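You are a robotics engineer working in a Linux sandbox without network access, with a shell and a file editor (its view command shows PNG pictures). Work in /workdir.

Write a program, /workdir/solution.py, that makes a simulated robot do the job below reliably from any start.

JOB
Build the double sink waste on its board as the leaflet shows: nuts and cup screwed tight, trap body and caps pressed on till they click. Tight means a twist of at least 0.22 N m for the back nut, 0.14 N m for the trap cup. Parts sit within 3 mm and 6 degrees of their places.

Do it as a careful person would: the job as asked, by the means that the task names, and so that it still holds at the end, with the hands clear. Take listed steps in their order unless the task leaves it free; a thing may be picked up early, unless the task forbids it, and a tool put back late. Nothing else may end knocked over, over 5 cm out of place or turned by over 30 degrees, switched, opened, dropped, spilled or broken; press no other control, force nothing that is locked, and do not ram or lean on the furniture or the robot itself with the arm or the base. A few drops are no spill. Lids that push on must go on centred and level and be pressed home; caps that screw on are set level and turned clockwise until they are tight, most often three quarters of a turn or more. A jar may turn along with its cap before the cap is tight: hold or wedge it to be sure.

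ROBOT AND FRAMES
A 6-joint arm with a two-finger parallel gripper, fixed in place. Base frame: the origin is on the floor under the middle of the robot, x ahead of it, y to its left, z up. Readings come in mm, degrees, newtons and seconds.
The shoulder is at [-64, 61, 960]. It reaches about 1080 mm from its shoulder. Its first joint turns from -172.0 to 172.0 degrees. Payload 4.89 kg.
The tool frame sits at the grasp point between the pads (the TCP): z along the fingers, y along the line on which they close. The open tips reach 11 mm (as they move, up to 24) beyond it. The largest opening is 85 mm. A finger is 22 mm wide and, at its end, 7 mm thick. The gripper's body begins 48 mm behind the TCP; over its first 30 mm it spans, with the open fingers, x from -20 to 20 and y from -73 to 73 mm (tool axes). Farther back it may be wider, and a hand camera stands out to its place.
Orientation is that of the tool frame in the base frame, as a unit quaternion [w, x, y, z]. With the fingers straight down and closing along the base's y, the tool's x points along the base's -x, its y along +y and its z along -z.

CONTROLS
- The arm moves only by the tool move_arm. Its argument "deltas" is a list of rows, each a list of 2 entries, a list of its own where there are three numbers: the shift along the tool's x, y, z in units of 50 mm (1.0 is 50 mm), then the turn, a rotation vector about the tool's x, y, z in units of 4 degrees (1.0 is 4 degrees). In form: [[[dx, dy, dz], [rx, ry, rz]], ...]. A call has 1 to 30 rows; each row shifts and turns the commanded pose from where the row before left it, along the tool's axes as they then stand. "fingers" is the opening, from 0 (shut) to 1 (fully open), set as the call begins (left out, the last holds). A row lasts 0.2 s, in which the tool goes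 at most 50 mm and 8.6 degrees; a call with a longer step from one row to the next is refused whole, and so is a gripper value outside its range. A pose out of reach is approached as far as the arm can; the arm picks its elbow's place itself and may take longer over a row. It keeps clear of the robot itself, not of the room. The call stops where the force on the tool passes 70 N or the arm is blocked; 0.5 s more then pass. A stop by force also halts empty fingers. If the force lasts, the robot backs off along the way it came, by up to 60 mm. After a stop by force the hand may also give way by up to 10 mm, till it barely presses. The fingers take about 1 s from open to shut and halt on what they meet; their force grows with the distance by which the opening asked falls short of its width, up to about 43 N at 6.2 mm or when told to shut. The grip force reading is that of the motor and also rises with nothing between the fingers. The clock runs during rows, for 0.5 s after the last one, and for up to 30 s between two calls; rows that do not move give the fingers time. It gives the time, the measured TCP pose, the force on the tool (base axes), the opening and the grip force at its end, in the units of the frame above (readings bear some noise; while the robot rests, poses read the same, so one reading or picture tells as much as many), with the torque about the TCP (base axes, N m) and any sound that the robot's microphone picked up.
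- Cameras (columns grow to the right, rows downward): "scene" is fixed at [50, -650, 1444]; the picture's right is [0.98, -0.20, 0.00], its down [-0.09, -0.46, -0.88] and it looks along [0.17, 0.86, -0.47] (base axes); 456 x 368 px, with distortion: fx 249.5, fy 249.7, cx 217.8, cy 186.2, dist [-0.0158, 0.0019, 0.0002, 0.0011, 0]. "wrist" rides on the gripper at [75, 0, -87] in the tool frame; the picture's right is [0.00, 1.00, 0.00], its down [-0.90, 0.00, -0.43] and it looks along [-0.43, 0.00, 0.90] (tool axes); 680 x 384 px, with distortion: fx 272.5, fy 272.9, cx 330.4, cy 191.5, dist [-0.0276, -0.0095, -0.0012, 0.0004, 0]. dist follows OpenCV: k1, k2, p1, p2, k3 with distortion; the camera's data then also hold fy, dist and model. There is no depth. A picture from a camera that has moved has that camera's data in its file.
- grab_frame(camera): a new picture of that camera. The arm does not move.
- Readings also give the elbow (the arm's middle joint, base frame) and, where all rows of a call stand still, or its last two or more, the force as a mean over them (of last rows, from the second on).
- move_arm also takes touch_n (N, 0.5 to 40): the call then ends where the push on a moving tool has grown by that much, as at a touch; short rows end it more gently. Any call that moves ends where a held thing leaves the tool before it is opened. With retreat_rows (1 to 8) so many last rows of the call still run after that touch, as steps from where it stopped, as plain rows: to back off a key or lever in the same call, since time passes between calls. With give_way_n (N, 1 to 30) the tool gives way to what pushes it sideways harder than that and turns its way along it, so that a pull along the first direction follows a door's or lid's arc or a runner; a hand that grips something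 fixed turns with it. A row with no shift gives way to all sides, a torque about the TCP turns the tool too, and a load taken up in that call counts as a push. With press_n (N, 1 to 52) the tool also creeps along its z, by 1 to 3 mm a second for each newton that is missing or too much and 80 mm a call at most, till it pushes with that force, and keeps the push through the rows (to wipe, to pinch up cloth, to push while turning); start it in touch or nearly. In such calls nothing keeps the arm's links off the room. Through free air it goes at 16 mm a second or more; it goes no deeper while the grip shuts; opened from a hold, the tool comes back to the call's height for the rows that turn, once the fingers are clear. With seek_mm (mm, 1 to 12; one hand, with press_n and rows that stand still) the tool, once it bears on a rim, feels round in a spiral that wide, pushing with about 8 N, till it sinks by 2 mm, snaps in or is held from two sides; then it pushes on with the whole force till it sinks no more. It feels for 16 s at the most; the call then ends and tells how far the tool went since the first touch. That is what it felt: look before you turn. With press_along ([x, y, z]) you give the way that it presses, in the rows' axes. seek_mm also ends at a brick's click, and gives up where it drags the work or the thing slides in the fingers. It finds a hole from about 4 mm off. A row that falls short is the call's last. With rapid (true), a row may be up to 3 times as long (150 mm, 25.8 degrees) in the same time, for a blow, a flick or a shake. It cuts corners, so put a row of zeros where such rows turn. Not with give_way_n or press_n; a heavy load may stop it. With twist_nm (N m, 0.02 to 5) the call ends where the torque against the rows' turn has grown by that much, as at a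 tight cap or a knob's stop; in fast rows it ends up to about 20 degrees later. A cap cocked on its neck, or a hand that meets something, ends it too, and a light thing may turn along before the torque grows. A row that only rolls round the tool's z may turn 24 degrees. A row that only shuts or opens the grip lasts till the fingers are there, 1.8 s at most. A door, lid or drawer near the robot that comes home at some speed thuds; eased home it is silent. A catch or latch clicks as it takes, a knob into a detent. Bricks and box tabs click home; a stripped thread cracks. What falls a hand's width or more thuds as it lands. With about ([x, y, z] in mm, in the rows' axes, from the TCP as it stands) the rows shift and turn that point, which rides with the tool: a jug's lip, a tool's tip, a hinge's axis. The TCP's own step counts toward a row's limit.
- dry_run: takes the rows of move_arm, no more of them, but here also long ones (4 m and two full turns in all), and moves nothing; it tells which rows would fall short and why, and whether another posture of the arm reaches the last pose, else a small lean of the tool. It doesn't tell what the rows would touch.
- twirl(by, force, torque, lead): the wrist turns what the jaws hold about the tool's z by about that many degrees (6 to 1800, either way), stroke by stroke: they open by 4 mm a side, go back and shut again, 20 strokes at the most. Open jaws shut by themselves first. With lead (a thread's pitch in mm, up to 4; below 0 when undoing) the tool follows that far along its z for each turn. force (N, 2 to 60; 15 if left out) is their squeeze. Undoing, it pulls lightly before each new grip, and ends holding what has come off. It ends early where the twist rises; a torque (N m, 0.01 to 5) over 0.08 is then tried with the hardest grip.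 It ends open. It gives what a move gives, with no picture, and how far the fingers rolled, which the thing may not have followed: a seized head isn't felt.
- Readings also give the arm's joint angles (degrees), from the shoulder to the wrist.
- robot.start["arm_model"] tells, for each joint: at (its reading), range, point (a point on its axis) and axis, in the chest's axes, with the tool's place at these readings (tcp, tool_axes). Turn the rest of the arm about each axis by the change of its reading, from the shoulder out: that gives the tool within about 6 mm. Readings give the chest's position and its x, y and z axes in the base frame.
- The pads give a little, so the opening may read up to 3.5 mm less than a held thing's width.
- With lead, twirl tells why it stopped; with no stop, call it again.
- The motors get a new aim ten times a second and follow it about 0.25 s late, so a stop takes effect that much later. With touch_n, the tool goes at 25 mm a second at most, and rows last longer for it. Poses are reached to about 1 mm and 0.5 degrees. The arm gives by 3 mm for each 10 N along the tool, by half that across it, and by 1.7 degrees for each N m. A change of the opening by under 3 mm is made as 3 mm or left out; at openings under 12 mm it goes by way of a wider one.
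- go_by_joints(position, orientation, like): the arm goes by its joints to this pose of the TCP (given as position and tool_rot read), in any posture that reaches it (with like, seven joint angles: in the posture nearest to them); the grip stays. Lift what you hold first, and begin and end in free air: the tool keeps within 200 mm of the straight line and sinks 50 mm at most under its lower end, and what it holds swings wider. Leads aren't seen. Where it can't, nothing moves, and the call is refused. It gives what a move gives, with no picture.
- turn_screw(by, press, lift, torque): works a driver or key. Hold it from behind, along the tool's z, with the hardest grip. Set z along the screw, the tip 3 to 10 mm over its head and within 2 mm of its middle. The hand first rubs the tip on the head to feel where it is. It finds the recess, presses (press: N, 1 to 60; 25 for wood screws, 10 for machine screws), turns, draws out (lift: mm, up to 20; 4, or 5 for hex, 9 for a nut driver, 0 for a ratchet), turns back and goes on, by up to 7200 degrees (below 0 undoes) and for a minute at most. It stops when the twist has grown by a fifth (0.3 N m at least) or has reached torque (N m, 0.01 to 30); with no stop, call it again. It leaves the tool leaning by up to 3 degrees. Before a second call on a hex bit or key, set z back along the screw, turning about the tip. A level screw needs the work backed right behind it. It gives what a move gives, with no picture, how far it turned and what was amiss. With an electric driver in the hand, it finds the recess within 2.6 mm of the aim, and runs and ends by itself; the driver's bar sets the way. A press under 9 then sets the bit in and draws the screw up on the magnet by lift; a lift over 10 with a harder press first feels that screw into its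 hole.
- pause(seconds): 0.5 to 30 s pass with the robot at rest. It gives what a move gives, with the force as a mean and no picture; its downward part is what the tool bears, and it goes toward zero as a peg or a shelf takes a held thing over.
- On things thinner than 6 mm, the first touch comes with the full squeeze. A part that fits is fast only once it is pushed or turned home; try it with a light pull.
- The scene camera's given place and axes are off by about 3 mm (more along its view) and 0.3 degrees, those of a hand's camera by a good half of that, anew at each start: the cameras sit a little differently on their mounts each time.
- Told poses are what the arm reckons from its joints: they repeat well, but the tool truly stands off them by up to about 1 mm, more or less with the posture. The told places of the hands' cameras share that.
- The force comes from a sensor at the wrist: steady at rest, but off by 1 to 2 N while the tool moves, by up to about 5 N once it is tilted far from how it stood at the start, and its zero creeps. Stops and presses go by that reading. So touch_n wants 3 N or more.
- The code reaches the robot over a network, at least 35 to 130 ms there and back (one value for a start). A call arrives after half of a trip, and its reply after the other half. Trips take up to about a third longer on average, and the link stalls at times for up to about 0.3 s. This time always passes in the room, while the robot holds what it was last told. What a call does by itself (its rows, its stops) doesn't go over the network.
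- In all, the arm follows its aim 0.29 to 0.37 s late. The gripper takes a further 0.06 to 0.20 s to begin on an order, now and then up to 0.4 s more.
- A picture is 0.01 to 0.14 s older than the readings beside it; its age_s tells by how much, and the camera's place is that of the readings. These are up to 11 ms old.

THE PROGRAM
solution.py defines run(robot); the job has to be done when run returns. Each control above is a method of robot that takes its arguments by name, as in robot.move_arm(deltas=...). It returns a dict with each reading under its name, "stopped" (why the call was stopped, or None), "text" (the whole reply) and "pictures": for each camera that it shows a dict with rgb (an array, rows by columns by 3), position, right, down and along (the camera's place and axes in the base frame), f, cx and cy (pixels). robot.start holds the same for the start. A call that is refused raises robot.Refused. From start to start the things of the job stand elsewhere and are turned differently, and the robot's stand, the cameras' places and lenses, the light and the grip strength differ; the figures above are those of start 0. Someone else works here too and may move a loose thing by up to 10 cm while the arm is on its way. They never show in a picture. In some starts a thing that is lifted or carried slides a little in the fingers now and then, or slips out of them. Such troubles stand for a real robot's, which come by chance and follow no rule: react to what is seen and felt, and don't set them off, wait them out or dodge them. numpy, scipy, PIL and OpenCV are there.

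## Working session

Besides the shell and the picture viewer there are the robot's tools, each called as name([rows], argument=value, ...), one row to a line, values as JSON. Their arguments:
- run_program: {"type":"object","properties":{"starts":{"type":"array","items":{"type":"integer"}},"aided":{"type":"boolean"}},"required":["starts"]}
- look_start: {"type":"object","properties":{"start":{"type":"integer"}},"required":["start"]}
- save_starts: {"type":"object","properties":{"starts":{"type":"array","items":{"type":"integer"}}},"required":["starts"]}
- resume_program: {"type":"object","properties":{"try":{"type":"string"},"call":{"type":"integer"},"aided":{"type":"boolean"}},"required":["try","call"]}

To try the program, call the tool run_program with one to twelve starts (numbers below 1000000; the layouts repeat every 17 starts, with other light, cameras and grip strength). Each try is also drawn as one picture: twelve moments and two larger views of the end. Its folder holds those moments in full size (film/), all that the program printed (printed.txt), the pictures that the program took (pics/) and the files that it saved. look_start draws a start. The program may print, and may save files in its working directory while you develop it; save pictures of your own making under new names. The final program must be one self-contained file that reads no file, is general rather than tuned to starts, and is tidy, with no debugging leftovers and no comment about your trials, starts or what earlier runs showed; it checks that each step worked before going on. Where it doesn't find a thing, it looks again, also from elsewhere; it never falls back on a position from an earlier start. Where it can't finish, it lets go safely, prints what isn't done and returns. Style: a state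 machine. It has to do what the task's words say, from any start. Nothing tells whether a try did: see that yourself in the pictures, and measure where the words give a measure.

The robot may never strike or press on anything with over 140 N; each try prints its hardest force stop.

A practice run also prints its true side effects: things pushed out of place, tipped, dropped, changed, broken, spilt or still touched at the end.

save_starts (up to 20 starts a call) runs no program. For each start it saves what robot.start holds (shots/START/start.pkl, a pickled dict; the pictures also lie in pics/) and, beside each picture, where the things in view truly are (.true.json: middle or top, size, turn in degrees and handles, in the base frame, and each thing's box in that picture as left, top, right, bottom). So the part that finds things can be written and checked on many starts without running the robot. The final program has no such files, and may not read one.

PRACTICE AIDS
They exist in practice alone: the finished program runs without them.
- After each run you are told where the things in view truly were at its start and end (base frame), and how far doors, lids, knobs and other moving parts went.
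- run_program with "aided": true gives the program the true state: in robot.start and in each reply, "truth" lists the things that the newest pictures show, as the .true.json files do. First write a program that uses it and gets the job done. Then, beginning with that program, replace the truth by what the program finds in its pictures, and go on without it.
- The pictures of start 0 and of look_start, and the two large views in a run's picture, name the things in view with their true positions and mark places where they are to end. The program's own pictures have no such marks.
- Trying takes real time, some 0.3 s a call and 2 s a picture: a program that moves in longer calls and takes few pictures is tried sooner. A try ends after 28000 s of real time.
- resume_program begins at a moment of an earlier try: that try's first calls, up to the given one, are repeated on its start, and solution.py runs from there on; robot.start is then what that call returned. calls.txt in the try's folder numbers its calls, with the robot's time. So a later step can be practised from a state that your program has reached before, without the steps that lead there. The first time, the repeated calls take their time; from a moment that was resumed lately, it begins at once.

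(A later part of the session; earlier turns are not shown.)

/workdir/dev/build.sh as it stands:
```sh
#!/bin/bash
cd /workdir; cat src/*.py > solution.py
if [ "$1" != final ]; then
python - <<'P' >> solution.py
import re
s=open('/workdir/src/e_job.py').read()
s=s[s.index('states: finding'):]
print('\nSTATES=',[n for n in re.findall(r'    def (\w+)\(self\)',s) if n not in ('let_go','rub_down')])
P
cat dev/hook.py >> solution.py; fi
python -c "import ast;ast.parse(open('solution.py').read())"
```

```bash
cd /workdir; cat src/e_job.py
```

```text
# ---------------------------------------------------------------- the job

SURVEY_STOPS = ((-30, 520, 0), (0, 520, 0), (30, 520, 0), (27, 780, 10), (9, 780, 10), (-9, 780, 10), (-27, 780, 10))
LEANS = (0, 10, 15, 20, 25, 30, 35, 40, 45, 50, 55)
MOST_SETBACKS = 10
FREE_TURN = 1030.0


class Job:
    """The state machine. Each state is a method that returns the next state; None ends the run."""

    def __init__(self, robot):
        self.robot = robot
        self.arm = Arm(robot)
        self.linkage = self.arm.linkage
        self.mount = np.zeros(6)
        self.steps = [(fit, side) for fit in LEAFLET for side in fit.sides]
        self.setbacks = 0
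        self.scene = self.palette = self.overview = None
        self.part = self.grip = self.sought = self.last_seen = None
        self.lost = []
        self.moving_aside = False

    def run(self):
        state = self.find_board
        while state:
            try:
                state = state()
            except Setback as setback:
                print(f"{state.__name__}: {setback}")
                self.setbacks += 1
                state = self.recover if self.setbacks <= MOST_SETBACKS and self.palette else self.finish
            except (GiveUp, self.robot.Refused) as reason:
                print(f"{state.__name__}: {reason}")
                state = self.finish if state != self.finish else None
        for fit, _ in self.steps:
            print(f"not done: {fit.kind.name}")

    @property
    def fit(self):
        return self.steps[0][0]

    @property
    def seat(self):
        return self.scene.seat(*self.steps[0])

    # ------------------------------------------------------------ moving and looking

    def go(self, *goals, **options):
        if not self.arm.move(*goals, **options):
            raise Setback(f"the arm did not get through: {self.arm.stopped or 'out of reach'}")

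    def travel(self, goal, gap=None):
        """Goes to the goal over everything in between, setting the opening on the way."""
        arm = self.arm
        grip = self.grip if arm.holding else None
        route = self.scene.plan_route(arm.aim, goal, max(arm.gap, gap or 0), grip)
        for k, pose in enumerate(route[:-1]):
            if k == 1 or np.linalg.norm(pose.at - arm.aim.at) > 0.5:
                self.go(pose, step=30 if grip else 45, gap=gap if k == 1 else None)
        if np.linalg.norm(goal.at - arm.aim.at) > 0.5:
            self.go(goal, step=10, touch_n=10)

    def lower(self, goal, touch=5, step=4):
        """Goes down to the goal, making up for the arm's slack. Tells whether something was met on the way."""
        arm = self.arm
        slack, turn = arm.aim.at - arm.pose.at, arm.aim.yaw - arm.pose.yaw
        goal = goal.moved(slack, turn)
        return not arm.move(goal.raised_to(max(goal.at[2], arm.aim.at[2] - 3)), goal, step=step, touch_n=touch)

    def rise(self, height):
        arm = self.arm
        goal = arm.aim.raised_to(arm.pose.at[2] + height)
        while not self.linkage.can_reach(goal, 2) and goal.at[2] > arm.pose.at[2] + 5:
            goal = goal.moved(-5 * UP)
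        self.go(goal, step=15)

    def look(self):
        return View(self.arm.picture(), self.arm.pose, self.arm.gap, self.mount)

    def polar(self, azimuth, radius, height, lean=0):
        at = at_height(self.linkage.hub + radius * heading(azimuth), USUAL_TABLE_HEIGHT + height)
        return Pose(at, azimuth, lean_toward(azimuth, lean))

    def look_round(self, skew=0):
        views = []
        for azimuth, radius, lean in SURVEY_STOPS:
            pose = self.polar(self.linkage.azimuth(self.scene.middle) + azimuth + skew, radius, 295, lean)
            if not views:
                self.travel(pose, FULL_GAP)
            self.go(pose)
            views.append(self.look())
        return views

    def look_down_on(self, point, height, skew=0):
        self.travel(self.linkage.within_reach(
            Pose(at_height(point, self.scene.table + height), self.linkage.azimuth(point) + skew)), FULL_GAP)
        return self.look()

    def locate(self, part):
        """Puts right the place of a part that lies under the hand."""
        seen, share = fit_part(part, [self.look()], self.palette, self.scene.parts(but=part))
        if share < 0.5 or apart(seen.foot, part.foot) > 9:
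            raise Setback(f"the {part.kind.name} is not where it was")
        shift = apart(seen.foot, part.foot)
        part.foot, part.yaw = seen.foot, seen.yaw
        return shift

    def feel_top(self, pose, top, gap, doubt=5.0):
        """Height of what the fingertips land on near this top; None if there is nothing."""
        arm, pose = self.arm, pose.raised_to(top + tip_reach(gap))
        self.go(pose.raised_to(arm.aim.at[2]), gap=gap)
        if not (self.lower(pose.moved(doubt * UP), step=5) or self.lower(pose.moved(-doubt * UP), 4, 2)):
            return None
        return arm.pose.at[2] - tip_reach(gap)

    # ------------------------------------------------------------ states: finding things

    def find_board(self):
        arm, linkage = self.arm, self.linkage
        start = linkage.azimuth(arm.pose.at)
        table = table_direction(self.robot.start["pictures"], linkage.hub)
        stops = [(skew, radius) for skew in (0, -15, 15, -35, 35, -60, 60, -90, 90) for radius in (720, 620)]
        self.go(arm.aim.raised_to(USUAL_TABLE_HEIGHT + 380), gap=FULL_GAP)
        for skew, radius in stops:
            azimuth = np.clip((start if table is None else table) + skew, -150, 150)
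            here, reach = linkage.azimuth(arm.aim.at), apart(arm.aim.at, linkage.hub)
            self.go(*[self.polar(here + share * (azimuth - here), reach + share * (radius - reach), 380)
                      for share in np.linspace(0, 1, 2 + int(abs(azimuth - here) / 20))])
            self.overview = self.look()
            tops = spot_wastes(self.overview)
            if tops is not None and self.measure_board(tops):
                return self.survey
        raise GiveUp("the board is not to be seen")

    def measure_board(self, tops):
        """Looks at both wastes from close by and from three sides, then feels their height."""
        arm, back, views = self.arm, Scene(self.linkage, tops).back, []
        overhead = self.linkage.within_reach(Pose(tops.mean(0) + 230 * UP, back))
        self.go(overhead)
        for point, height, turn in ((tops.mean(0), 110, 0), (tops[0], 70, 0), (tops[0], 70, -120), (tops[1], 70, -120),
                                    (tops[1], 70, 0), (tops[1], 70, 120), (tops[0], 70, 120), (tops[0], 70, 0)):
            self.go(Pose(point + height * UP, back + turn))
            views.append(self.look())
        tops, self.mount, share = calibrate(views, tops)
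        rim = None
        if share > 0.7 and abs(apart(*tops) - WASTE_SPACING) < 3:
            rim = self.feel_top(Pose(tops[0], back + 90), tops[0][2], 26, doubt=14)
        self.rise(100)
        self.go(overhead, gap=FULL_GAP)
        if rim is None:
            self.mount = np.zeros(6)
            return False
        self.mount[2] = tops[0][2] - 0.5 - rim
        tops[:, 2] = rim
        self.scene = Scene(self.linkage, tops)
        self.overview.remount(self.mount)
        self.palette = Palette(self.overview, np.array([self.scene.point(0, side, BOARD_HEIGHT) for side in range(-45, 46, 3)]))
        return True

    def survey(self):
        scene = self.scene
        views = self.look_round() + [self.overview]
        scene.leaflet = find_leaflet(views, self.palette, scene.middle, scene.back)
        scene.edge = find_table_edge(views, self.palette, scene.middle)
        for kind in KINDS:
            self.gather(kind, views, scene.middle, 560)
        return self.choose

    def gather(self, kind, views, middle, half_width):
        """Adds the missing parts of this kind that the views show; doubtful ones get a closer look."""
        scene = self.scene
        for part, share in find_parts(kind, views, self.palette, middle, half_width, scene.parts(), scene.is_open):
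            if not scene.missing(kind):
                break
            if share < 0.85 or kind is BODY:
                close = [self.look_down_on(part.foot, kind.height + 100, skew) for skew in (-45, 45)]
                part, share = fit_part(part, close, self.palette, scene.parts())
            if share > 0.6:
                scene.loose.append(part)

    def search(self):
        """Looks for a missing part: first where it was last seen, then all over the table."""
        scene, kind = self.scene, self.sought
        missing = scene.missing(kind)
        for attempt in range(4):
            if attempt == 0 and self.last_seen is not None:
                middle, half_width = self.last_seen, 200
                views = [self.look_down_on(middle, 230, skew) for skew in (-60, 60)]
            else:
                middle, half_width, views = scene.middle, 620, self.look_round((0, 0, 8, -8)[attempt])
            for level in (0, BOARD_HEIGHT):
                self.gather(kind, views, at_height(middle, scene.table + level), half_width)
                if scene.missing(kind) < missing:
                    self.last_seen = None
                    return self.choose
        self.lost.append(kind)
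        return self.choose

    # ------------------------------------------------------------ states: building

    def choose(self):
        """Takes up a part that is in the way or too far off, else the one for the leaflet's next step."""
        scene = self.scene
        self.part = None
        if not self.steps:
            return self.finish
        awkward = [part for part in scene.loose if scene.in_the_way(part) or not scene.plan_grip(part)]
        wanted = [part for part in scene.loose if part.kind is self.fit.kind]
        self.sought = next((kind for kind in KINDS if scene.missing(kind) and kind not in self.lost), None)
        if self.sought:
            return self.search
        if not wanted:
            raise GiveUp(f"the {self.fit.kind.name} is not to be found")
        self.moving_aside = bool(awkward)
        self.part = min(awkward or wanted, key=lambda part: apart(part.foot, self.linkage.hub))
        return self.pick

    def pick(self):
        arm, scene, part, kind = self.arm, self.scene, self.part, self.part.kind
        plan = None if self.moving_aside else scene.plan_grip(part, self.seat)
        if not plan:
            self.moving_aside = True
            plan = scene.plan_grip(part, leans=LEANS)
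        if not plan:
            raise GiveUp(f"there is no way to grip the {kind.name}")
        yaw, lean = plan
        self.last_seen = part.foot
        self.travel(hover(grip_pose(part, yaw, lean), kind), kind.width + ROOM_ROUND_PART)
        yaw -= part.yaw * (kind is PIPE)
        self.locate(part)
        yaw += part.yaw * (kind is PIPE)
        pose = grip_pose(part, yaw, lean)
        self.go(hover(pose, kind).moved(-10 * UP))
        if self.lower(pose, 6 + lean / 10, 5):
            raise Setback(f"the fingers met something on their way down to the {kind.name}")
        if self.locate(part) > 3:
            raise Setback(f"the {kind.name} has moved")
        arm.set_gap(0)
        if abs(arm.gap - kind.width) > 2.5:
            raise Setback(f"the grip on the {kind.name} is {arm.gap} mm wide")
        across = arm.axes[:, 1]
        aside = GASKET_WALL if kind is GASKET else 0
        part.foot = part.foot + across * ((arm.pose.at - part.foot) @ across - aside)
        self.grip = Grip(part, Pose(arm.pose.at, arm.pose.yaw, pose.lean))
        arm.holding = True
        self.rise(25)
        return self.set_aside if self.moving_aside else self.put_on

    def let_go(self):
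        kind = self.part.kind
        self.arm.set_gap(kind.width + (9 if kind is GASKET else ROOM_ROUND_PART - 2))
        self.rise(kind.height - kind.grip_level + 12)

    def set_aside(self):
        """Stands the held part on a free place of the table."""
        arm, scene, part = self.arm, self.scene, self.part
        for _ in range(4):
            spot = scene.plan_spot(self.grip)
            if spot is None:
                break
            pose = self.grip.pose_for(*spot)
            self.travel(self.linkage.within_reach(pose.moved(PIPE.height * UP)))
            if self.lower(pose.moved(15 * UP), 6, 5) or self.lower(pose.moved(-8 * UP), 5, 3):
                if arm.pose.at[2] > pose.at[2] + 7:
                    scene.mark_blocked(self.grip.part_at(arm.pose))
                    self.rise(25)
                    continue
            part.foot, part.yaw = at_height(self.grip.part_at(arm.pose).foot, scene.table), part.yaw + spot[1]
            self.let_go()
            return self.choose
        raise GiveUp("there is no free place on the table")

    def put_on(self):
        arm, scene, fit, seat = self.arm, self.scene, self.fit, self.seat
        home = self.grip.pose_for(seat.foot, scene.plan_turn(self.grip, seat))
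        rest = home.moved((fit.rest - fit.home) * UP)
        self.travel(home.moved((fit.entry - fit.home + 20) * UP))
        self.go(home.moved((fit.entry - fit.home + 10) * UP), step=5)
        arm.clicked = False
        self.lower(rest.moved((0 if fit.kind is GASKET else -4) * UP), 5, 3)
        for _ in range(2):
            if arm.pose.at[2] > rest.at[2] + 2.5 and fit.kind is not GASKET:
                arm.move(*[arm.aim] * 3, press_n=8, seek_mm=5)
        if arm.pose.at[2] > rest.at[2] + 2.5:
            self.rise(fit.entry - fit.rest + 15)
            raise Setback(f"the {fit.kind.name} does not go on")
        self.last_seen = seat.foot
        if fit.torque:
            return self.screw
        self.let_go()
        return self.square_outlet if fit.kind is BODY else self.check

    def square_outlet(self):
        """Looks whether the trap body's outlet points to the board's back, and turns it while it is still loose."""
        arm, seat = self.arm, self.seat
        body = Part(BODY, seat.foot + (self.fit.rest - self.fit.home) * UP, seat.yaw)
        for _ in range(4):
            self.go(Pose(body.foot + 125 * UP, seat.yaw), gap=FULL_GAP)
            seen, share = fit_part(body, [self.look()], self.palette, self.scene.built, spread=(1, 1, 1, 15))
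            error = wrap(seen.yaw - seat.yaw)
            if share < 0.4:
                break
            if abs(error) < 2.5:
                return self.check
            self.go(hover(grip_pose(body, seat.yaw + error / 2), BODY), gap=BODY.width + ROOM_ROUND_PART)
            self.lower(grip_pose(body, seat.yaw + error / 2))
            arm.set_gap(0)
            self.go(arm.aim.moved(turn=-error), turn=4)
            self.let_go()
        raise Setback("the outlet does not point to the back")

    def screw(self):
        """Turns the part clockwise, stroke by stroke, till it is tight."""
        arm, fit, seat = self.arm, self.fit, self.seat
        yaws = self.scene.yaws_at(seat.foot)
        first = grip_pose(Part(fit.kind, seat.foot + 1.5 * UP), yaws[-1])
        free_turn = FREE_TURN
        for _ in range(8):
            arm.set_gap(fit.kind.width + 11)
            self.go(Pose(first.at, arm.aim.yaw))
            self.go(arm.aim.moved(turn=first.yaw - arm.aim.yaw), turn=20)
            slack = arm.twist
            arm.set_gap(0)
            if abs(arm.gap - fit.kind.width) > 2.5:
                raise Setback(f"the grip on the {fit.kind.name} is {arm.gap} mm wide")
            brisk = np.clip(free_turn, 0, arm.aim.yaw - yaws[3])
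            free_turn -= brisk
            if all(arm.move(Pose(arm.aim.at, yaw), turn=pace, press_n=4, twist_nm=0.12)
                   for yaw, pace in ((arm.aim.yaw - brisk, 8), (yaws[3], 2)) if arm.aim.yaw - yaw > 2):
                continue
            while arm.twist - slack < fit.torque and arm.aim.yaw > yaws[0]:
                arm.move(arm.aim.moved(turn=-2))
            if arm.twist - slack >= fit.torque:
                self.let_go()
                return self.check
        self.let_go()
        raise Setback(f"the {fit.kind.name} does not get tight")

    def rub_down(self, pose, turn):
        """Rubs round on a gasket that hangs askew on the thread's shoulder, so that it drops."""
        arm = self.arm
        self.feel_top(pose, self.scene.table + SHOULDER_HEIGHT, 43)
        arm.move(arm.aim.moved(turn=turn), turn=6, press_n=6)
        self.rise(self.scene.table + 110 - arm.pose.at[2])

    def check(self):
        """Presses the part home with the fingertips, and feels whether its top is where it belongs."""
        arm, scene, fit, seat = self.arm, self.scene, self.fit, self.seat
        top = seat.foot[2] + fit.kind.height
        pose = Pose(seat.foot, arm.aim.yaw)
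        way = np.sign(self.linkage.swing(seat.foot) - pose.yaw) or 1
        for attempt, turn in enumerate((0, 60, 120, 30, 90, 150)):
            if attempt and fit.kind is GASKET:
                self.rub_down(pose.moved(turn=way * turn), -way * 60)
            felt = self.feel_top(pose.moved(turn=way * turn), top, fit.feel_gap)
            there = felt is not None and felt > top - 2.5
            if there and fit.push:
                arm.move(*[arm.aim] * 10, press_n=fit.push * (1 + 0.1 * attempt))
                felt = arm.pose.at[2] - tip_reach(arm.gap)
            self.rise(max(15, scene.table + 110 - arm.pose.at[2]))
            if not there:
                break
            if felt < top + 2 and (arm.clicked or not fit.clicks):
                scene.loose.remove(self.part)
                scene.built.append(seat)
                self.steps.pop(0)
                self.setbacks, self.last_seen = 0, None
                return self.choose
        raise Setback(f"the {fit.kind.name} is not home")

    def recover(self):
        arm, part = self.arm, self.part
        if arm.holding:
            return self.set_aside
        if part is None:
            self.rise(40)
            return self.choose
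        if arm.gap < 3 and "left the tool" in arm.stopped:
            self.last_seen = arm.pose.at
        arm.set_gap(max(arm.gap, part.kind.width + ROOM_ROUND_PART))
        self.rise(max(10, self.scene.table + 130 - arm.pose.at[2]))
        if part in self.scene.loose:
            self.scene.loose.remove(part)
        return self.choose

    def finish(self):
        """Puts down whatever is still held and takes the hand clear."""
        arm = self.arm
        try:
            if arm.holding:
                self.set_aside()
        except (Setback, GiveUp):
            arm.set_gap(self.part.kind.width + ROOM_ROUND_PART)
        arm.move(self.linkage.within_reach(arm.aim.raised_to(max(arm.aim.at[2], USUAL_TABLE_HEIGHT + 340))))
        return None


def run(robot):
    Job(robot).run()
```

```bash
cd /workdir; cat dev/hook.py; cat dev/exp.sh; cat dev/exp_head.py; cat dev/data.py; dev/build.sh; ls runs | tail -20
```

```text
# ---- development logging
import pickle, time as _time, traceback
np.set_printoptions(suppress=True,precision=1,linewidth=200)
LOG=[]; TR=open('trace.txt','w'); JOB=[None]; NCALL=[0]; AIDED=[False]
def tr(*a): print(*a,file=TR,flush=True)
def _truth(o):
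    J=JOB[0]; T=o.get('truth')
    if not T or J is None or J.part is None: return ''
    c=[t for t in T if t['name']==J.part.kind.name]
    return ' | '.join(f"{t['centre']} z{t['foot_top_z']} tilt {t['tilt']} yaw {t['yaw']}" for t in c)
def _picture(self):
    o=self.robot.grab_frame(camera='wrist'); P=o['pictures']['wrist']; NCALL[0]+=1; self._listen(o)
    J=JOB[0]
    LOG.append(dict(P,rgb=cv2.imencode('.png',P['rgb'])[1],at=self.pose.at.copy(),yaw=self.pose.yaw,lean=self.pose.lean.copy(),truth=o.get('truth'),gap=self.gap,tag=getattr(J,'_state',''),call=NCALL[0],holding=self.holding,
        part=J and J.part and (J.part.kind.name,J.part.foot.copy(),J.part.yaw)))
    tr(f'{NCALL[0]:4d} PIC {len(LOG)-1}',_truth(o)); return P
Arm.picture=_picture
_read0=Arm._read
def _read(self,o):
    _read0(self,o); self._o=o
Arm._read=_read
_send0=Arm._send
def _send(self,rows,gap=None,**kw):
    try: _send0(self,rows,gap,**kw)
    finally:
        o=self._o; NCALL[0]+=1
        ex={k:v for k,v in o.items() if k not in('time_s','position','force','moment','finger_gap','finger_force','stopped','text','pictures','tool_rot','joint angles','elbow','chest position','chest axes','truth','arm_model',"joints allow a turn about the tool's z of",'mean force') and not k.startswith('stopped in')}
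        st=self.stopped.replace('the force on the tool changed by as much as was asked','TOUCH').replace("; the commanded pose now lies on the row's line, as far along as the tool got",'').replace('; the commanded pose now is the measured one','').replace('; the commanded pose is now the measured one','').replace('stopped in ','')
        tr(f"{NCALL[0]:4d} {o['time_s']:6.1f} n{len(rows):<2d}",o['position'],f"y{self.pose.yaw:.1f} l{np.linalg.norm(self.pose.lean):.1f}",'F',self.force,f'Mz {self.twist} g {self.gap}',{**kw,**({} if gap is None else {'gap':gap})} or '',st,ex or '')
Arm._send=_send
def _wrap(name,state=True):
    f=getattr(Job,name)
    def g(self,*a,**k):
        JOB[0]=self
        if state: self._state=name; tr('==',name,self.part.kind.name if self.part else '',self.part.foot if self.part else '')
        try: r=f(self,*a,**k)
        except (Setback,GiveUp) as e:
            if state: tr('!!',type(e).__name__,e)
            raise
        if not state: tr('   ->',name,r if not isinstance(r,float) else round(r,2), self.part.foot if self.part and name=='locate' else '')
        return r
    g.__name__=name; setattr(Job,name,g)
for _n in STATES: _wrap(_n)
for _n in ('locate','feel_top'): _wrap(_n,False)
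_lower0=Job.lower
def _lower(self,goal,*a,**k):
    if self.arm.holding and AIDED[0]:
        self.arm.picture(); e=self.grip.part_at(self.arm.pose); T=[t for t in LOG[-1]['truth'] if t['name']==e.kind.name]
        if T:
            t=min(T,key=lambda t:apart(t['centre'],e.foot)); c=np.array(t['centre'],float); c[2]-=e.kind.height/2; y=t['yaw']+90*(e.kind is BODY)
            if e.kind is BODY: c-=14.5*heading(y)
            tr('   INHAND',e.kind.name,'tool xyz',(c-e.foot)@self.arm.axes,'tilt',t['tilt'],'yaw',round((y-e.yaw+90)%180-90,1) if e.kind.period else '')
    sl=self.arm.aim.at-self.arm.pose.at; r=_lower0(self,goal,*a,**k)
    tr('   lower slack',sl.round(2).tolist(),'err',(self.arm.pose.at-goal.at).round(2).tolist(),r); return r
Job.lower=_lower
_fit0=fit_part
def fit_part(guess,views,*a,**k):
    r=_fit0(guess,views,*a,**k)
    tr('   fit',guess.kind.name,r[0].foot,f'yaw {r[0].yaw:.1f} share {r[1]:.2f}')
    return r
def run(robot):
    J=Job(robot); JOB[0]=J; AIDED[0]=bool(robot.start.get('truth'))
    try: J.run()
    except Exception: tr(traceback.format_exc()); print(traceback.format_exc())
    pickle.dump(dict(pics=LOG,mount=J.mount,tops=J.scene and np.array([w.foot+75*UP for w in J.scene.wastes]),model={k:robot.start[k] for k in('arm_model','chest position')}),open('log.pkl','wb'))
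    print('calls',NCALL[0],'time',J.arm._o['time_s'],'cpu',round(_time.process_time()))
#!/bin/bash
# usage: exp.sh RUN script.py
cd /workdir; dev/build.sh; python - <<P >> solution.py
import pickle
print('MODEL=',repr(pickle.dumps(pickle.load(open('/workdir/runs/$1/log.pkl','rb'))['model'])))
P
cat dev/exp_head.py $2 >> solution.py

def boot(robot,run):
    d=pickle.load(open(f'/workdir/runs/{run}/log.pkl','rb')) if 0 else pickle.loads(MODEL)
    for k,v in d.items(): robot.start.setdefault(k,v)
    return Arm(robot)
def tell(a,name,near):
    o=a.robot.grab_frame(camera='wrist'); c=[t for t in o['truth'] if t['name']==name]
    if not c: tr('   TRUE none'); return None
    t=min(c,key=lambda t:apart(t['centre'],near)); tr('   TRUE',name,t['centre'],'tilt',t['tilt'],'yaw',t['yaw'],t['foot_top_z'],t.get('size'),'ff',o.get('finger_force')); return t
import sys,glob,pickle,numpy as np,cv2,os
sys.path.insert(0,'/workdir/dev')
from mont import mont
_src=''.join(open(f).read() for f in sorted(glob.glob('/workdir/src/*.py')))
open(f'/tmp/S_mod{os.getpid()}.py','w').write(_src); os.replace(f'/tmp/S_mod{os.getpid()}.py','/tmp/S_mod.py'); sys.path.insert(0,'/tmp'); sys.dont_write_bytecode=True; cv2.setNumThreads(1)
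from S_mod import *
np.set_printoptions(suppress=True,precision=2,linewidth=200)
def load(path):
    d=pickle.load(open(path,'rb'))
    for P in d['pics']: P['rgb']=cv2.imdecode(P['rgb'],1)
    return d
def dataset(n):
    d=load(sorted(glob.glob(f'/workdir/runs/02[0-3]_start{n+34}/log.pkl'))[-1])
    d['mount']=d['mount'].copy(); d['mount'][2]=d['tops'][0][2]-795.5; d['tops'][:,2]=795.5
    for P in d['pics']: P['view']=View(P,Pose(P['at'],P['yaw'],P['lean']),P['gap'],d['mount'])
    a,b=d['tops']; mid=(a+b)/2; back=bearing(b-a)+90; azb=bearing(mid-d['hub']); d['back']=azb+wrap(2*(back-azb))/2; d['mid']=mid
    return d
def axis_of(t):
    c=np.array(t['centre'],float); c[2]=t['foot_top_z'][0]
    if t['name']=='trap body': c-=14.5*heading(t['yaw']+90)
    return c
BY={k.name:k for k in KINDS}
def true_part(t): return Part(BY[t['name']],axis_of(t),t['yaw']+(90 if t['name']=='trap body' else 0))
def overlay(v,part,size=(120,120),z=3,gain=1.2):
    rows=outline(part.kind.rods,part.from_base(v.eye),2.5); px=v.project(part.to_base(rows[:,0])); c=np.round((px.min(0)+px.max(0))/2)
    im=cv2.getRectSubPix(v.rgb,size,tuple(c))[...,::-1]; im=cv2.resize(im,None,fx=z,fy=z,interpolation=cv2.INTER_CUBIC); im=(im*gain).clip(0,255).astype(np.uint8)
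    for p in px:
        q=(p-c+(np.array(size)-1)/2+.5)*z-.5; cv2.circle(im,tuple(np.round(q*16).astype(int)),14,(0,0,255),-1,cv2.LINE_AA,4)
    return im[::-1,::-1].copy()
def palette_of(d):
    a,b=d['tops']; return Palette(d['pics'][0]['view'],a+np.linspace(.3,.7,25)[:,None]*(b-a)-57.5*UP)
def runviews(run):
    d=load(f'/workdir/runs/{run}/log.pkl')
    for P in d['pics']: P['view']=View(P,Pose(P['at'],P['yaw'],P['lean']),P['gap'],d['mount'])
    d['scene']=Scene(Linkage(d['model']),d['tops']); s=d['scene']
    d['pal']=Palette(d['pics'][0]['view'],np.array([s.point(0, side, BOARD_HEIGHT) for side in range(-45, 46, 3)]))
    return d
032_start52
032_start54
032_start55
032_start56
032_start57
033_start52
033_start58
033_start59
033_start60
033_start61
033_start62
033_start63
033_start64
033_start65
033_start66
033_start67
034_start55
034_start57
034_start58
034_start63
```

run_program(starts=[52,58,63,64,66,67,68,69], aided=true)

```text
start 52: the program ran to its end; ended at 802 s after 418 calls; force stops 0; side effects: none; picture: runs/035_start52/film.png
truly, at the start (base frame, mm): twin pipe middle [818.0, 317.0, 766.0], turned -84.0 degrees; gasket middle [705.0, 644.0, 724.0], turned -173.0 degrees; seal ring middle [568.0, 660.0, 724.0], turned 21.0 degrees; gasket middle [635.0, 87.0, 724.0], turned -167.0 degrees; seal ring middle [607.0, 176.0, 724.0], turned -151.0 degrees; dip tube middle [612.0, 249.0, 743.0], turned -147.0 degrees; back nut middle [686.0, 565.0, 727.0], turned -86.0 degrees; blanking cap middle [621.0, 426.0, 729.0], turned 112.0 degrees; back nut middle [774.0, 122.0, 727.0], turned -112.0 degrees; blanking cap middle [575.0, 535.0, 729.0], turned -18.0 degrees; trap body middle [818.0, 648.0, 754.0], turned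 105.0 degrees; trap cup middle [831.0, 3.0, 744.0], turned 51.0 degrees
truly, at the end (base frame, mm): twin pipe middle [710.0, 350.0, 821.0], turned -90.0 degrees; gasket middle [710.0, 460.0, 746.0], turned -174.0 degrees; seal ring middle [710.0, 460.0, 771.0], turned 21.0 degrees; gasket middle [710.0, 240.0, 746.0], turned -160.0 degrees; back nut middle [710.0, 460.0, 757.0], turned -98.0 degrees; blanking cap middle [710.0, 282.0, 855.0], turned 112.0 degrees; back nut middle [710.0, 240.0, 757.0], turned -122.0 degrees; blanking cap middle [710.0, 418.0, 855.0], turned 21.0 degrees; trap body middle [725.0, 350.0, 880.0], turned -90.0 degrees; trap cup middle [710.0, 350.0, 927.0], turned 50.0 degrees; leaflet middle [979.0, 349.0, 853.0], turned -89.0 degrees
calls 418 time 801.7 cpu 56

start 58: the program ran to its end; ended at 1273 s after 562 calls; force stops 0; side effects: none; picture: runs/035_start58/film.png
truly, at the start (base frame, mm): twin pipe middle [865.0, 415.0, 766.0], turned -89.0 degrees; gasket middle [601.0, 541.0, 724.0], turned 38.0 degrees; seal ring middle [650.0, 725.0, 724.0], turned -164.0 degrees; gasket middle [692.0, 100.0, 724.0], turned 2.0 degrees; seal ring middle [581.0, 189.0, 724.0], turned -62.0 degrees; dip tube middle [877.0, -1.0, 743.0], turned 108.0 degrees; back nut middle [700.0, 586.0, 727.0], turned 155.0 degrees; blanking cap middle [630.0, 323.0, 729.0], turned -21.0 degrees; back nut middle [637.0, -20.0, 727.0], turned 132.0 degrees; blanking cap middle [634.0, 401.0, 729.0], turned 18.0 degrees; trap body middle [822.0, 671.0, 754.0], turned 94.0 degrees; trap cup middle [762.0, 9.0, 744.0], turned -97.0 degrees
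truly, at the end (base frame, mm): twin pipe middle [760.0, 350.0, 821.0], turned -90.0 degrees; gasket middle [760.0, 460.0, 746.0], turned 37.0 degrees; seal ring middle [760.0, 459.0, 771.0], turned -165.0 degrees; gasket middle [760.0, 240.0, 746.0], turned 1.0 degrees; seal ring middle [760.0, 240.0, 771.0], turned -59.0 degrees; dip tube middle [877.0, -1.0, 743.0], turned 108.0 degrees; back nut middle [760.0, 460.0, 757.0], turned 143.0 degrees; blanking cap middle [760.0, 282.0, 855.0], turned -21.0 degrees; back nut middle [760.0, 240.0, 757.0], turned 122.0 degrees; blanking cap middle [654.0, 500.0, 729.0], turned -102.0 degrees; trap body middle [823.0, 104.0, 754.0], turned 57.0 degrees; trap cup middle [762.0, 9.0, 744.0], turned -97.0 degrees
put_on: the part slipped out of the fingers
put_on: the blanking cap does not go on
put_on: the blanking cap does not go on
put_on: the blanking cap does not go on
put_on: the blanking cap does not go on
put_on: the blanking cap does not go on
set_aside: the part slipped out of the fingers
put_on: the blanking cap does not go on
put_on: the blanking cap does not go on
put_on: the blanking cap does not go on
put_on: the blanking cap does not go on
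not done: blanking cap
not done: trap body
not done: dip tube
not done: trap cup
calls 562 time 1272.9 cpu 62

start 63: the program ran to its end; ended at 903 s after 466 calls; force stops 0; side effects: none; picture: runs/035_start63/film.png
truly, at the start (base frame, mm): twin pipe middle [880.0, 390.0, 766.0], turned -85.0 degrees; gasket middle [624.0, 359.0, 724.0], turned 157.0 degrees; seal ring middle [878.0, 586.0, 724.0], turned -107.0 degrees; gasket middle [763.0, 160.0, 724.0], turned 59.0 degrees; seal ring middle [645.0, 224.0, 724.0], turned 32.0 degrees; dip tube middle [837.0, 163.0, 743.0], turned -76.0 degrees; back nut middle [793.0, 706.0, 727.0], turned -37.0 degrees; blanking cap middle [673.0, 445.0, 729.0], turned 178.0 degrees; back nut middle [841.0, -24.0, 727.0], turned 174.0 degrees; blanking cap middle [629.0, 519.0, 729.0], turned -37.0 degrees; trap body middle [678.0, 750.0, 754.0], turned -30.0 degrees; trap cup middle [645.0, 88.0, 744.0], turned 173.0 degrees
truly, at the end (base frame, mm): twin pipe middle [760.0, 400.0, 821.0], turned -90.0 degrees; gasket middle [760.0, 290.0, 746.0], turned 157.0 degrees; seal ring middle [760.0, 510.0, 771.0], turned -135.0 degrees; gasket middle [760.0, 510.0, 746.0], turned 57.0 degrees; back nut middle [760.0, 290.0, 757.0], turned -89.0 degrees; blanking cap middle [760.0, 332.0, 855.0], turned 177.0 degrees; back nut middle [760.0, 510.0, 757.0], turned 163.0 degrees; blanking cap middle [760.0, 468.0, 856.0], turned -37.0 degrees; trap body middle [775.0, 400.0, 880.0], turned -91.0 degrees; trap cup middle [760.0, 400.0, 927.0], turned 173.0 degrees; leaflet middle [1034.0, 400.0, 853.0], turned -90.0 degrees
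pick: the trap body is not where it was
calls 466 time 902.8 cpu 67

start 64: the program ran to its end; ended at 835 s after 426 calls; force stops 0; side effects: none; picture: runs/035_start64/film.png
truly, at the start (base frame, mm): twin pipe middle [734.0, 405.0, 766.0], turned -84.0 degrees; gasket middle [572.0, 647.0, 724.0], turned -38.0 degrees; seal ring middle [622.0, 513.0, 724.0], turned -176.0 degrees; gasket middle [547.0, 418.0, 724.0], turned 97.0 degrees; seal ring middle [527.0, 282.0, 724.0], turned -153.0 degrees; dip tube middle [650.0, -23.0, 743.0], turned 110.0 degrees; back nut middle [743.0, 631.0, 727.0], turned 32.0 degrees; blanking cap middle [492.0, 353.0, 729.0], turned -80.0 degrees; back nut middle [748.0, -111.0, 727.0], turned -171.0 degrees; blanking cap middle [715.0, 0.0, 729.0], turned -66.0 degrees; trap body middle [532.0, 522.0, 754.0], turned 157.0 degrees; trap cup middle [772.0, 202.0, 744.0], turned -162.0 degrees
truly, at the end (base frame, mm): twin pipe middle [660.0, 300.0, 821.0], turned -90.0 degrees; gasket middle [660.0, 410.0, 746.0], turned -33.0 degrees; seal ring middle [660.0, 410.0, 771.0], turned -176.0 degrees; gasket middle [660.0, 190.0, 746.0], turned 105.0 degrees; back nut middle [660.0, 410.0, 757.0], turned 19.0 degrees; blanking cap middle [660.0, 232.0, 855.0], turned -80.0 degrees; back nut middle [660.0, 190.0, 757.0], turned 180.0 degrees; blanking cap middle [660.0, 368.0, 855.0], turned -66.0 degrees; trap body middle [675.0, 300.0, 880.0], turned -90.0 degrees; trap cup middle [660.0, 300.0, 927.0], turned -163.0 degrees; leaflet middle [931.0, 272.0, 853.0], turned -90.0 degrees
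calls 426 time 834.7 cpu 72

start 66: the program ran to its end; ended at 828 s after 426 calls; force stops 0; side effects: none; picture: runs/035_start66/film.png
truly, at the start (base frame, mm): twin pipe middle [757.0, 284.0, 766.0], turned -90.0 degrees; gasket middle [682.0, 593.0, 724.0], turned 120.0 degrees; seal ring middle [601.0, 663.0, 724.0], turned 1.0 degrees; gasket middle [521.0, 201.0, 724.0], turned -128.0 degrees; seal ring middle [569.0, -28.0, 724.0], turned 53.0 degrees; dip tube middle [708.0, -34.0, 743.0], turned 6.0 degrees; back nut middle [531.0, 409.0, 727.0], turned 18.0 degrees; blanking cap middle [482.0, 495.0, 729.0], turned 82.0 degrees; back nut middle [816.0, -2.0, 727.0], turned -17.0 degrees; blanking cap middle [555.0, 549.0, 729.0], turned 129.0 degrees; trap body middle [823.0, 558.0, 754.0], turned 9.0 degrees; trap cup middle [543.0, 108.0, 744.0], turned -14.0 degrees
truly, at the end (base frame, mm): twin pipe middle [660.0, 300.0, 821.0], turned -90.0 degrees; gasket middle [660.0, 190.0, 746.0], turned -133.0 degrees; back nut middle [660.0, 190.0, 757.0], turned 9.0 degrees; blanking cap middle [660.0, 232.0, 855.0], turned 122.0 degrees; back nut middle [660.0, 410.0, 757.0], turned -28.0 degrees; blanking cap middle [660.0, 368.0, 855.0], turned 169.0 degrees; trap body middle [675.0, 300.0, 880.0], turned -90.0 degrees; trap cup middle [660.0, 300.0, 927.0], turned -14.0 degrees; leaflet middle [922.0, 268.0, 853.0], turned -88.0 degrees
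calls 426 time 828.1 cpu 59

start 67: the program ran to its end; ended at 788 s after 412 calls; force stops 0; side effects: none; picture: runs/035_start67/film.png
truly, at the start (base frame, mm): twin pipe middle [818.0, 306.0, 766.0], turned -86.0 degrees; gasket middle [564.0, 406.0, 724.0], turned -167.0 degrees; seal ring middle [743.0, 564.0, 724.0], turned -178.0 degrees; gasket middle [795.0, 58.0, 724.0], turned 121.0 degrees; seal ring middle [892.0, 37.0, 724.0], turned 174.0 degrees; dip tube middle [572.0, 26.0, 743.0], turned 143.0 degrees; back nut middle [827.0, 637.0, 727.0], turned -108.0 degrees; blanking cap middle [641.0, 452.0, 729.0], turned -12.0 degrees; back nut middle [603.0, 107.0, 727.0], turned 163.0 degrees; blanking cap middle [602.0, 194.0, 729.0], turned 111.0 degrees; trap body middle [638.0, 522.0, 754.0], turned -98.0 degrees; trap cup middle [697.0, 73.0, 744.0], turned 121.0 degrees
truly, at the end (base frame, mm): twin pipe middle [710.0, 300.0, 821.0], turned -90.0 degrees; gasket middle [710.0, 190.0, 746.0], turned -158.0 degrees; seal ring middle [710.0, 410.0, 771.0], turned 180.0 degrees; back nut middle [710.0, 410.0, 757.0], turned -112.0 degrees; blanking cap middle [710.0, 368.0, 855.0], turned -13.0 degrees; back nut middle [710.0, 190.0, 757.0], turned 155.0 degrees; blanking cap middle [710.0, 232.0, 855.0], turned 110.0 degrees; trap body middle [724.0, 300.0, 880.0], turned -90.0 degrees; trap cup middle [710.0, 300.0, 927.0], turned 121.0 degrees; leaflet middle [982.0, 312.0, 853.0], turned -90.0 degrees
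calls 412 time 787.5 cpu 53

start 68: the program ran to its end; ended at 881 s after 434 calls; force stops 0; side effects: none; picture: runs/035_start68/film.png
truly, at the start (base frame, mm): twin pipe middle [774.0, 421.0, 766.0], turned 81.0 degrees; gasket middle [577.0, 579.0, 724.0], turned -27.0 degrees; seal ring middle [516.0, 422.0, 724.0], turned 39.0 degrees; gasket middle [548.0, 332.0, 724.0], turned -91.0 degrees; seal ring middle [528.0, 249.0, 724.0], turned -83.0 degrees; dip tube middle [745.0, 224.0, 743.0], turned -25.0 degrees; back nut middle [597.0, 719.0, 727.0], turned 105.0 degrees; blanking cap middle [572.0, 500.0, 729.0], turned 117.0 degrees; back nut middle [592.0, 93.0, 727.0], turned 155.0 degrees; blanking cap middle [672.0, 143.0, 729.0], turned -117.0 degrees; trap body middle [751.0, 634.0, 754.0], turned -166.0 degrees; trap cup middle [830.0, 121.0, 744.0], turned -150.0 degrees
truly, at the end (base frame, mm): twin pipe middle [660.0, 400.0, 821.0], turned 90.0 degrees; gasket middle [660.0, 510.0, 746.0], turned -21.0 degrees; seal ring middle [660.0, 510.0, 771.0], turned 39.0 degrees; gasket middle [660.0, 290.0, 746.0], turned -93.0 degrees; back nut middle [660.0, 510.0, 757.0], turned 97.0 degrees; blanking cap middle [660.0, 468.0, 855.0], turned 117.0 degrees; back nut middle [660.0, 290.0, 757.0], turned 148.0 degrees; blanking cap middle [660.0, 332.0, 855.0], turned -117.0 degrees; trap body middle [675.0, 400.0, 880.0], turned -90.0 degrees; trap cup middle [660.0, 400.0, 927.0], turned -150.0 degrees; leaflet middle [934.0, 400.0, 853.0], turned -90.0 degrees
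pick: the gasket is not where it was
pick: the gasket is not where it was
calls 434 time 881.0 cpu 63

start 69: the program ran to its end; ended at 806 s after 408 calls; force stops 0; side effects: none; picture: runs/035_start69/film.png
truly, at the start (base frame, mm): twin pipe middle [818.0, 317.0, 766.0], turned -84.0 degrees; seal ring middle [568.0, 660.0, 724.0], turned 21.0 degrees; gasket middle [635.0, 87.0, 724.0], turned -167.0 degrees; seal ring middle [607.0, 176.0, 724.0], turned -151.0 degrees; dip tube middle [612.0, 249.0, 743.0], turned -147.0 degrees; back nut middle [686.0, 565.0, 727.0], turned -86.0 degrees; blanking cap middle [621.0, 426.0, 729.0], turned 112.0 degrees; back nut middle [774.0, 122.0, 727.0], turned -112.0 degrees; blanking cap middle [575.0, 535.0, 729.0], turned -18.0 degrees; trap body middle [818.0, 648.0, 754.0], turned 105.0 degrees; trap cup middle [831.0, 3.0, 744.0], turned 51.0 degrees
truly, at the end (base frame, mm): twin pipe middle [710.0, 350.0, 821.0], turned -90.0 degrees; gasket middle [710.0, 460.0, 746.0], turned 172.0 degrees; seal ring middle [710.0, 460.0, 771.0], turned 22.0 degrees; back nut middle [710.0, 460.0, 757.0], turned -96.0 degrees; blanking cap middle [710.0, 282.0, 855.0], turned 112.0 degrees; back nut middle [710.0, 240.0, 757.0], turned -122.0 degrees; blanking cap middle [710.0, 418.0, 856.0], turned 21.0 degrees; trap body middle [724.0, 350.0, 880.0], turned -91.0 degrees; trap cup middle [710.0, 350.0, 927.0], turned 50.0 degrees; leaflet middle [979.0, 349.0, 853.0], turned -89.0 degrees
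calls 408 time 806.0 cpu 54
```

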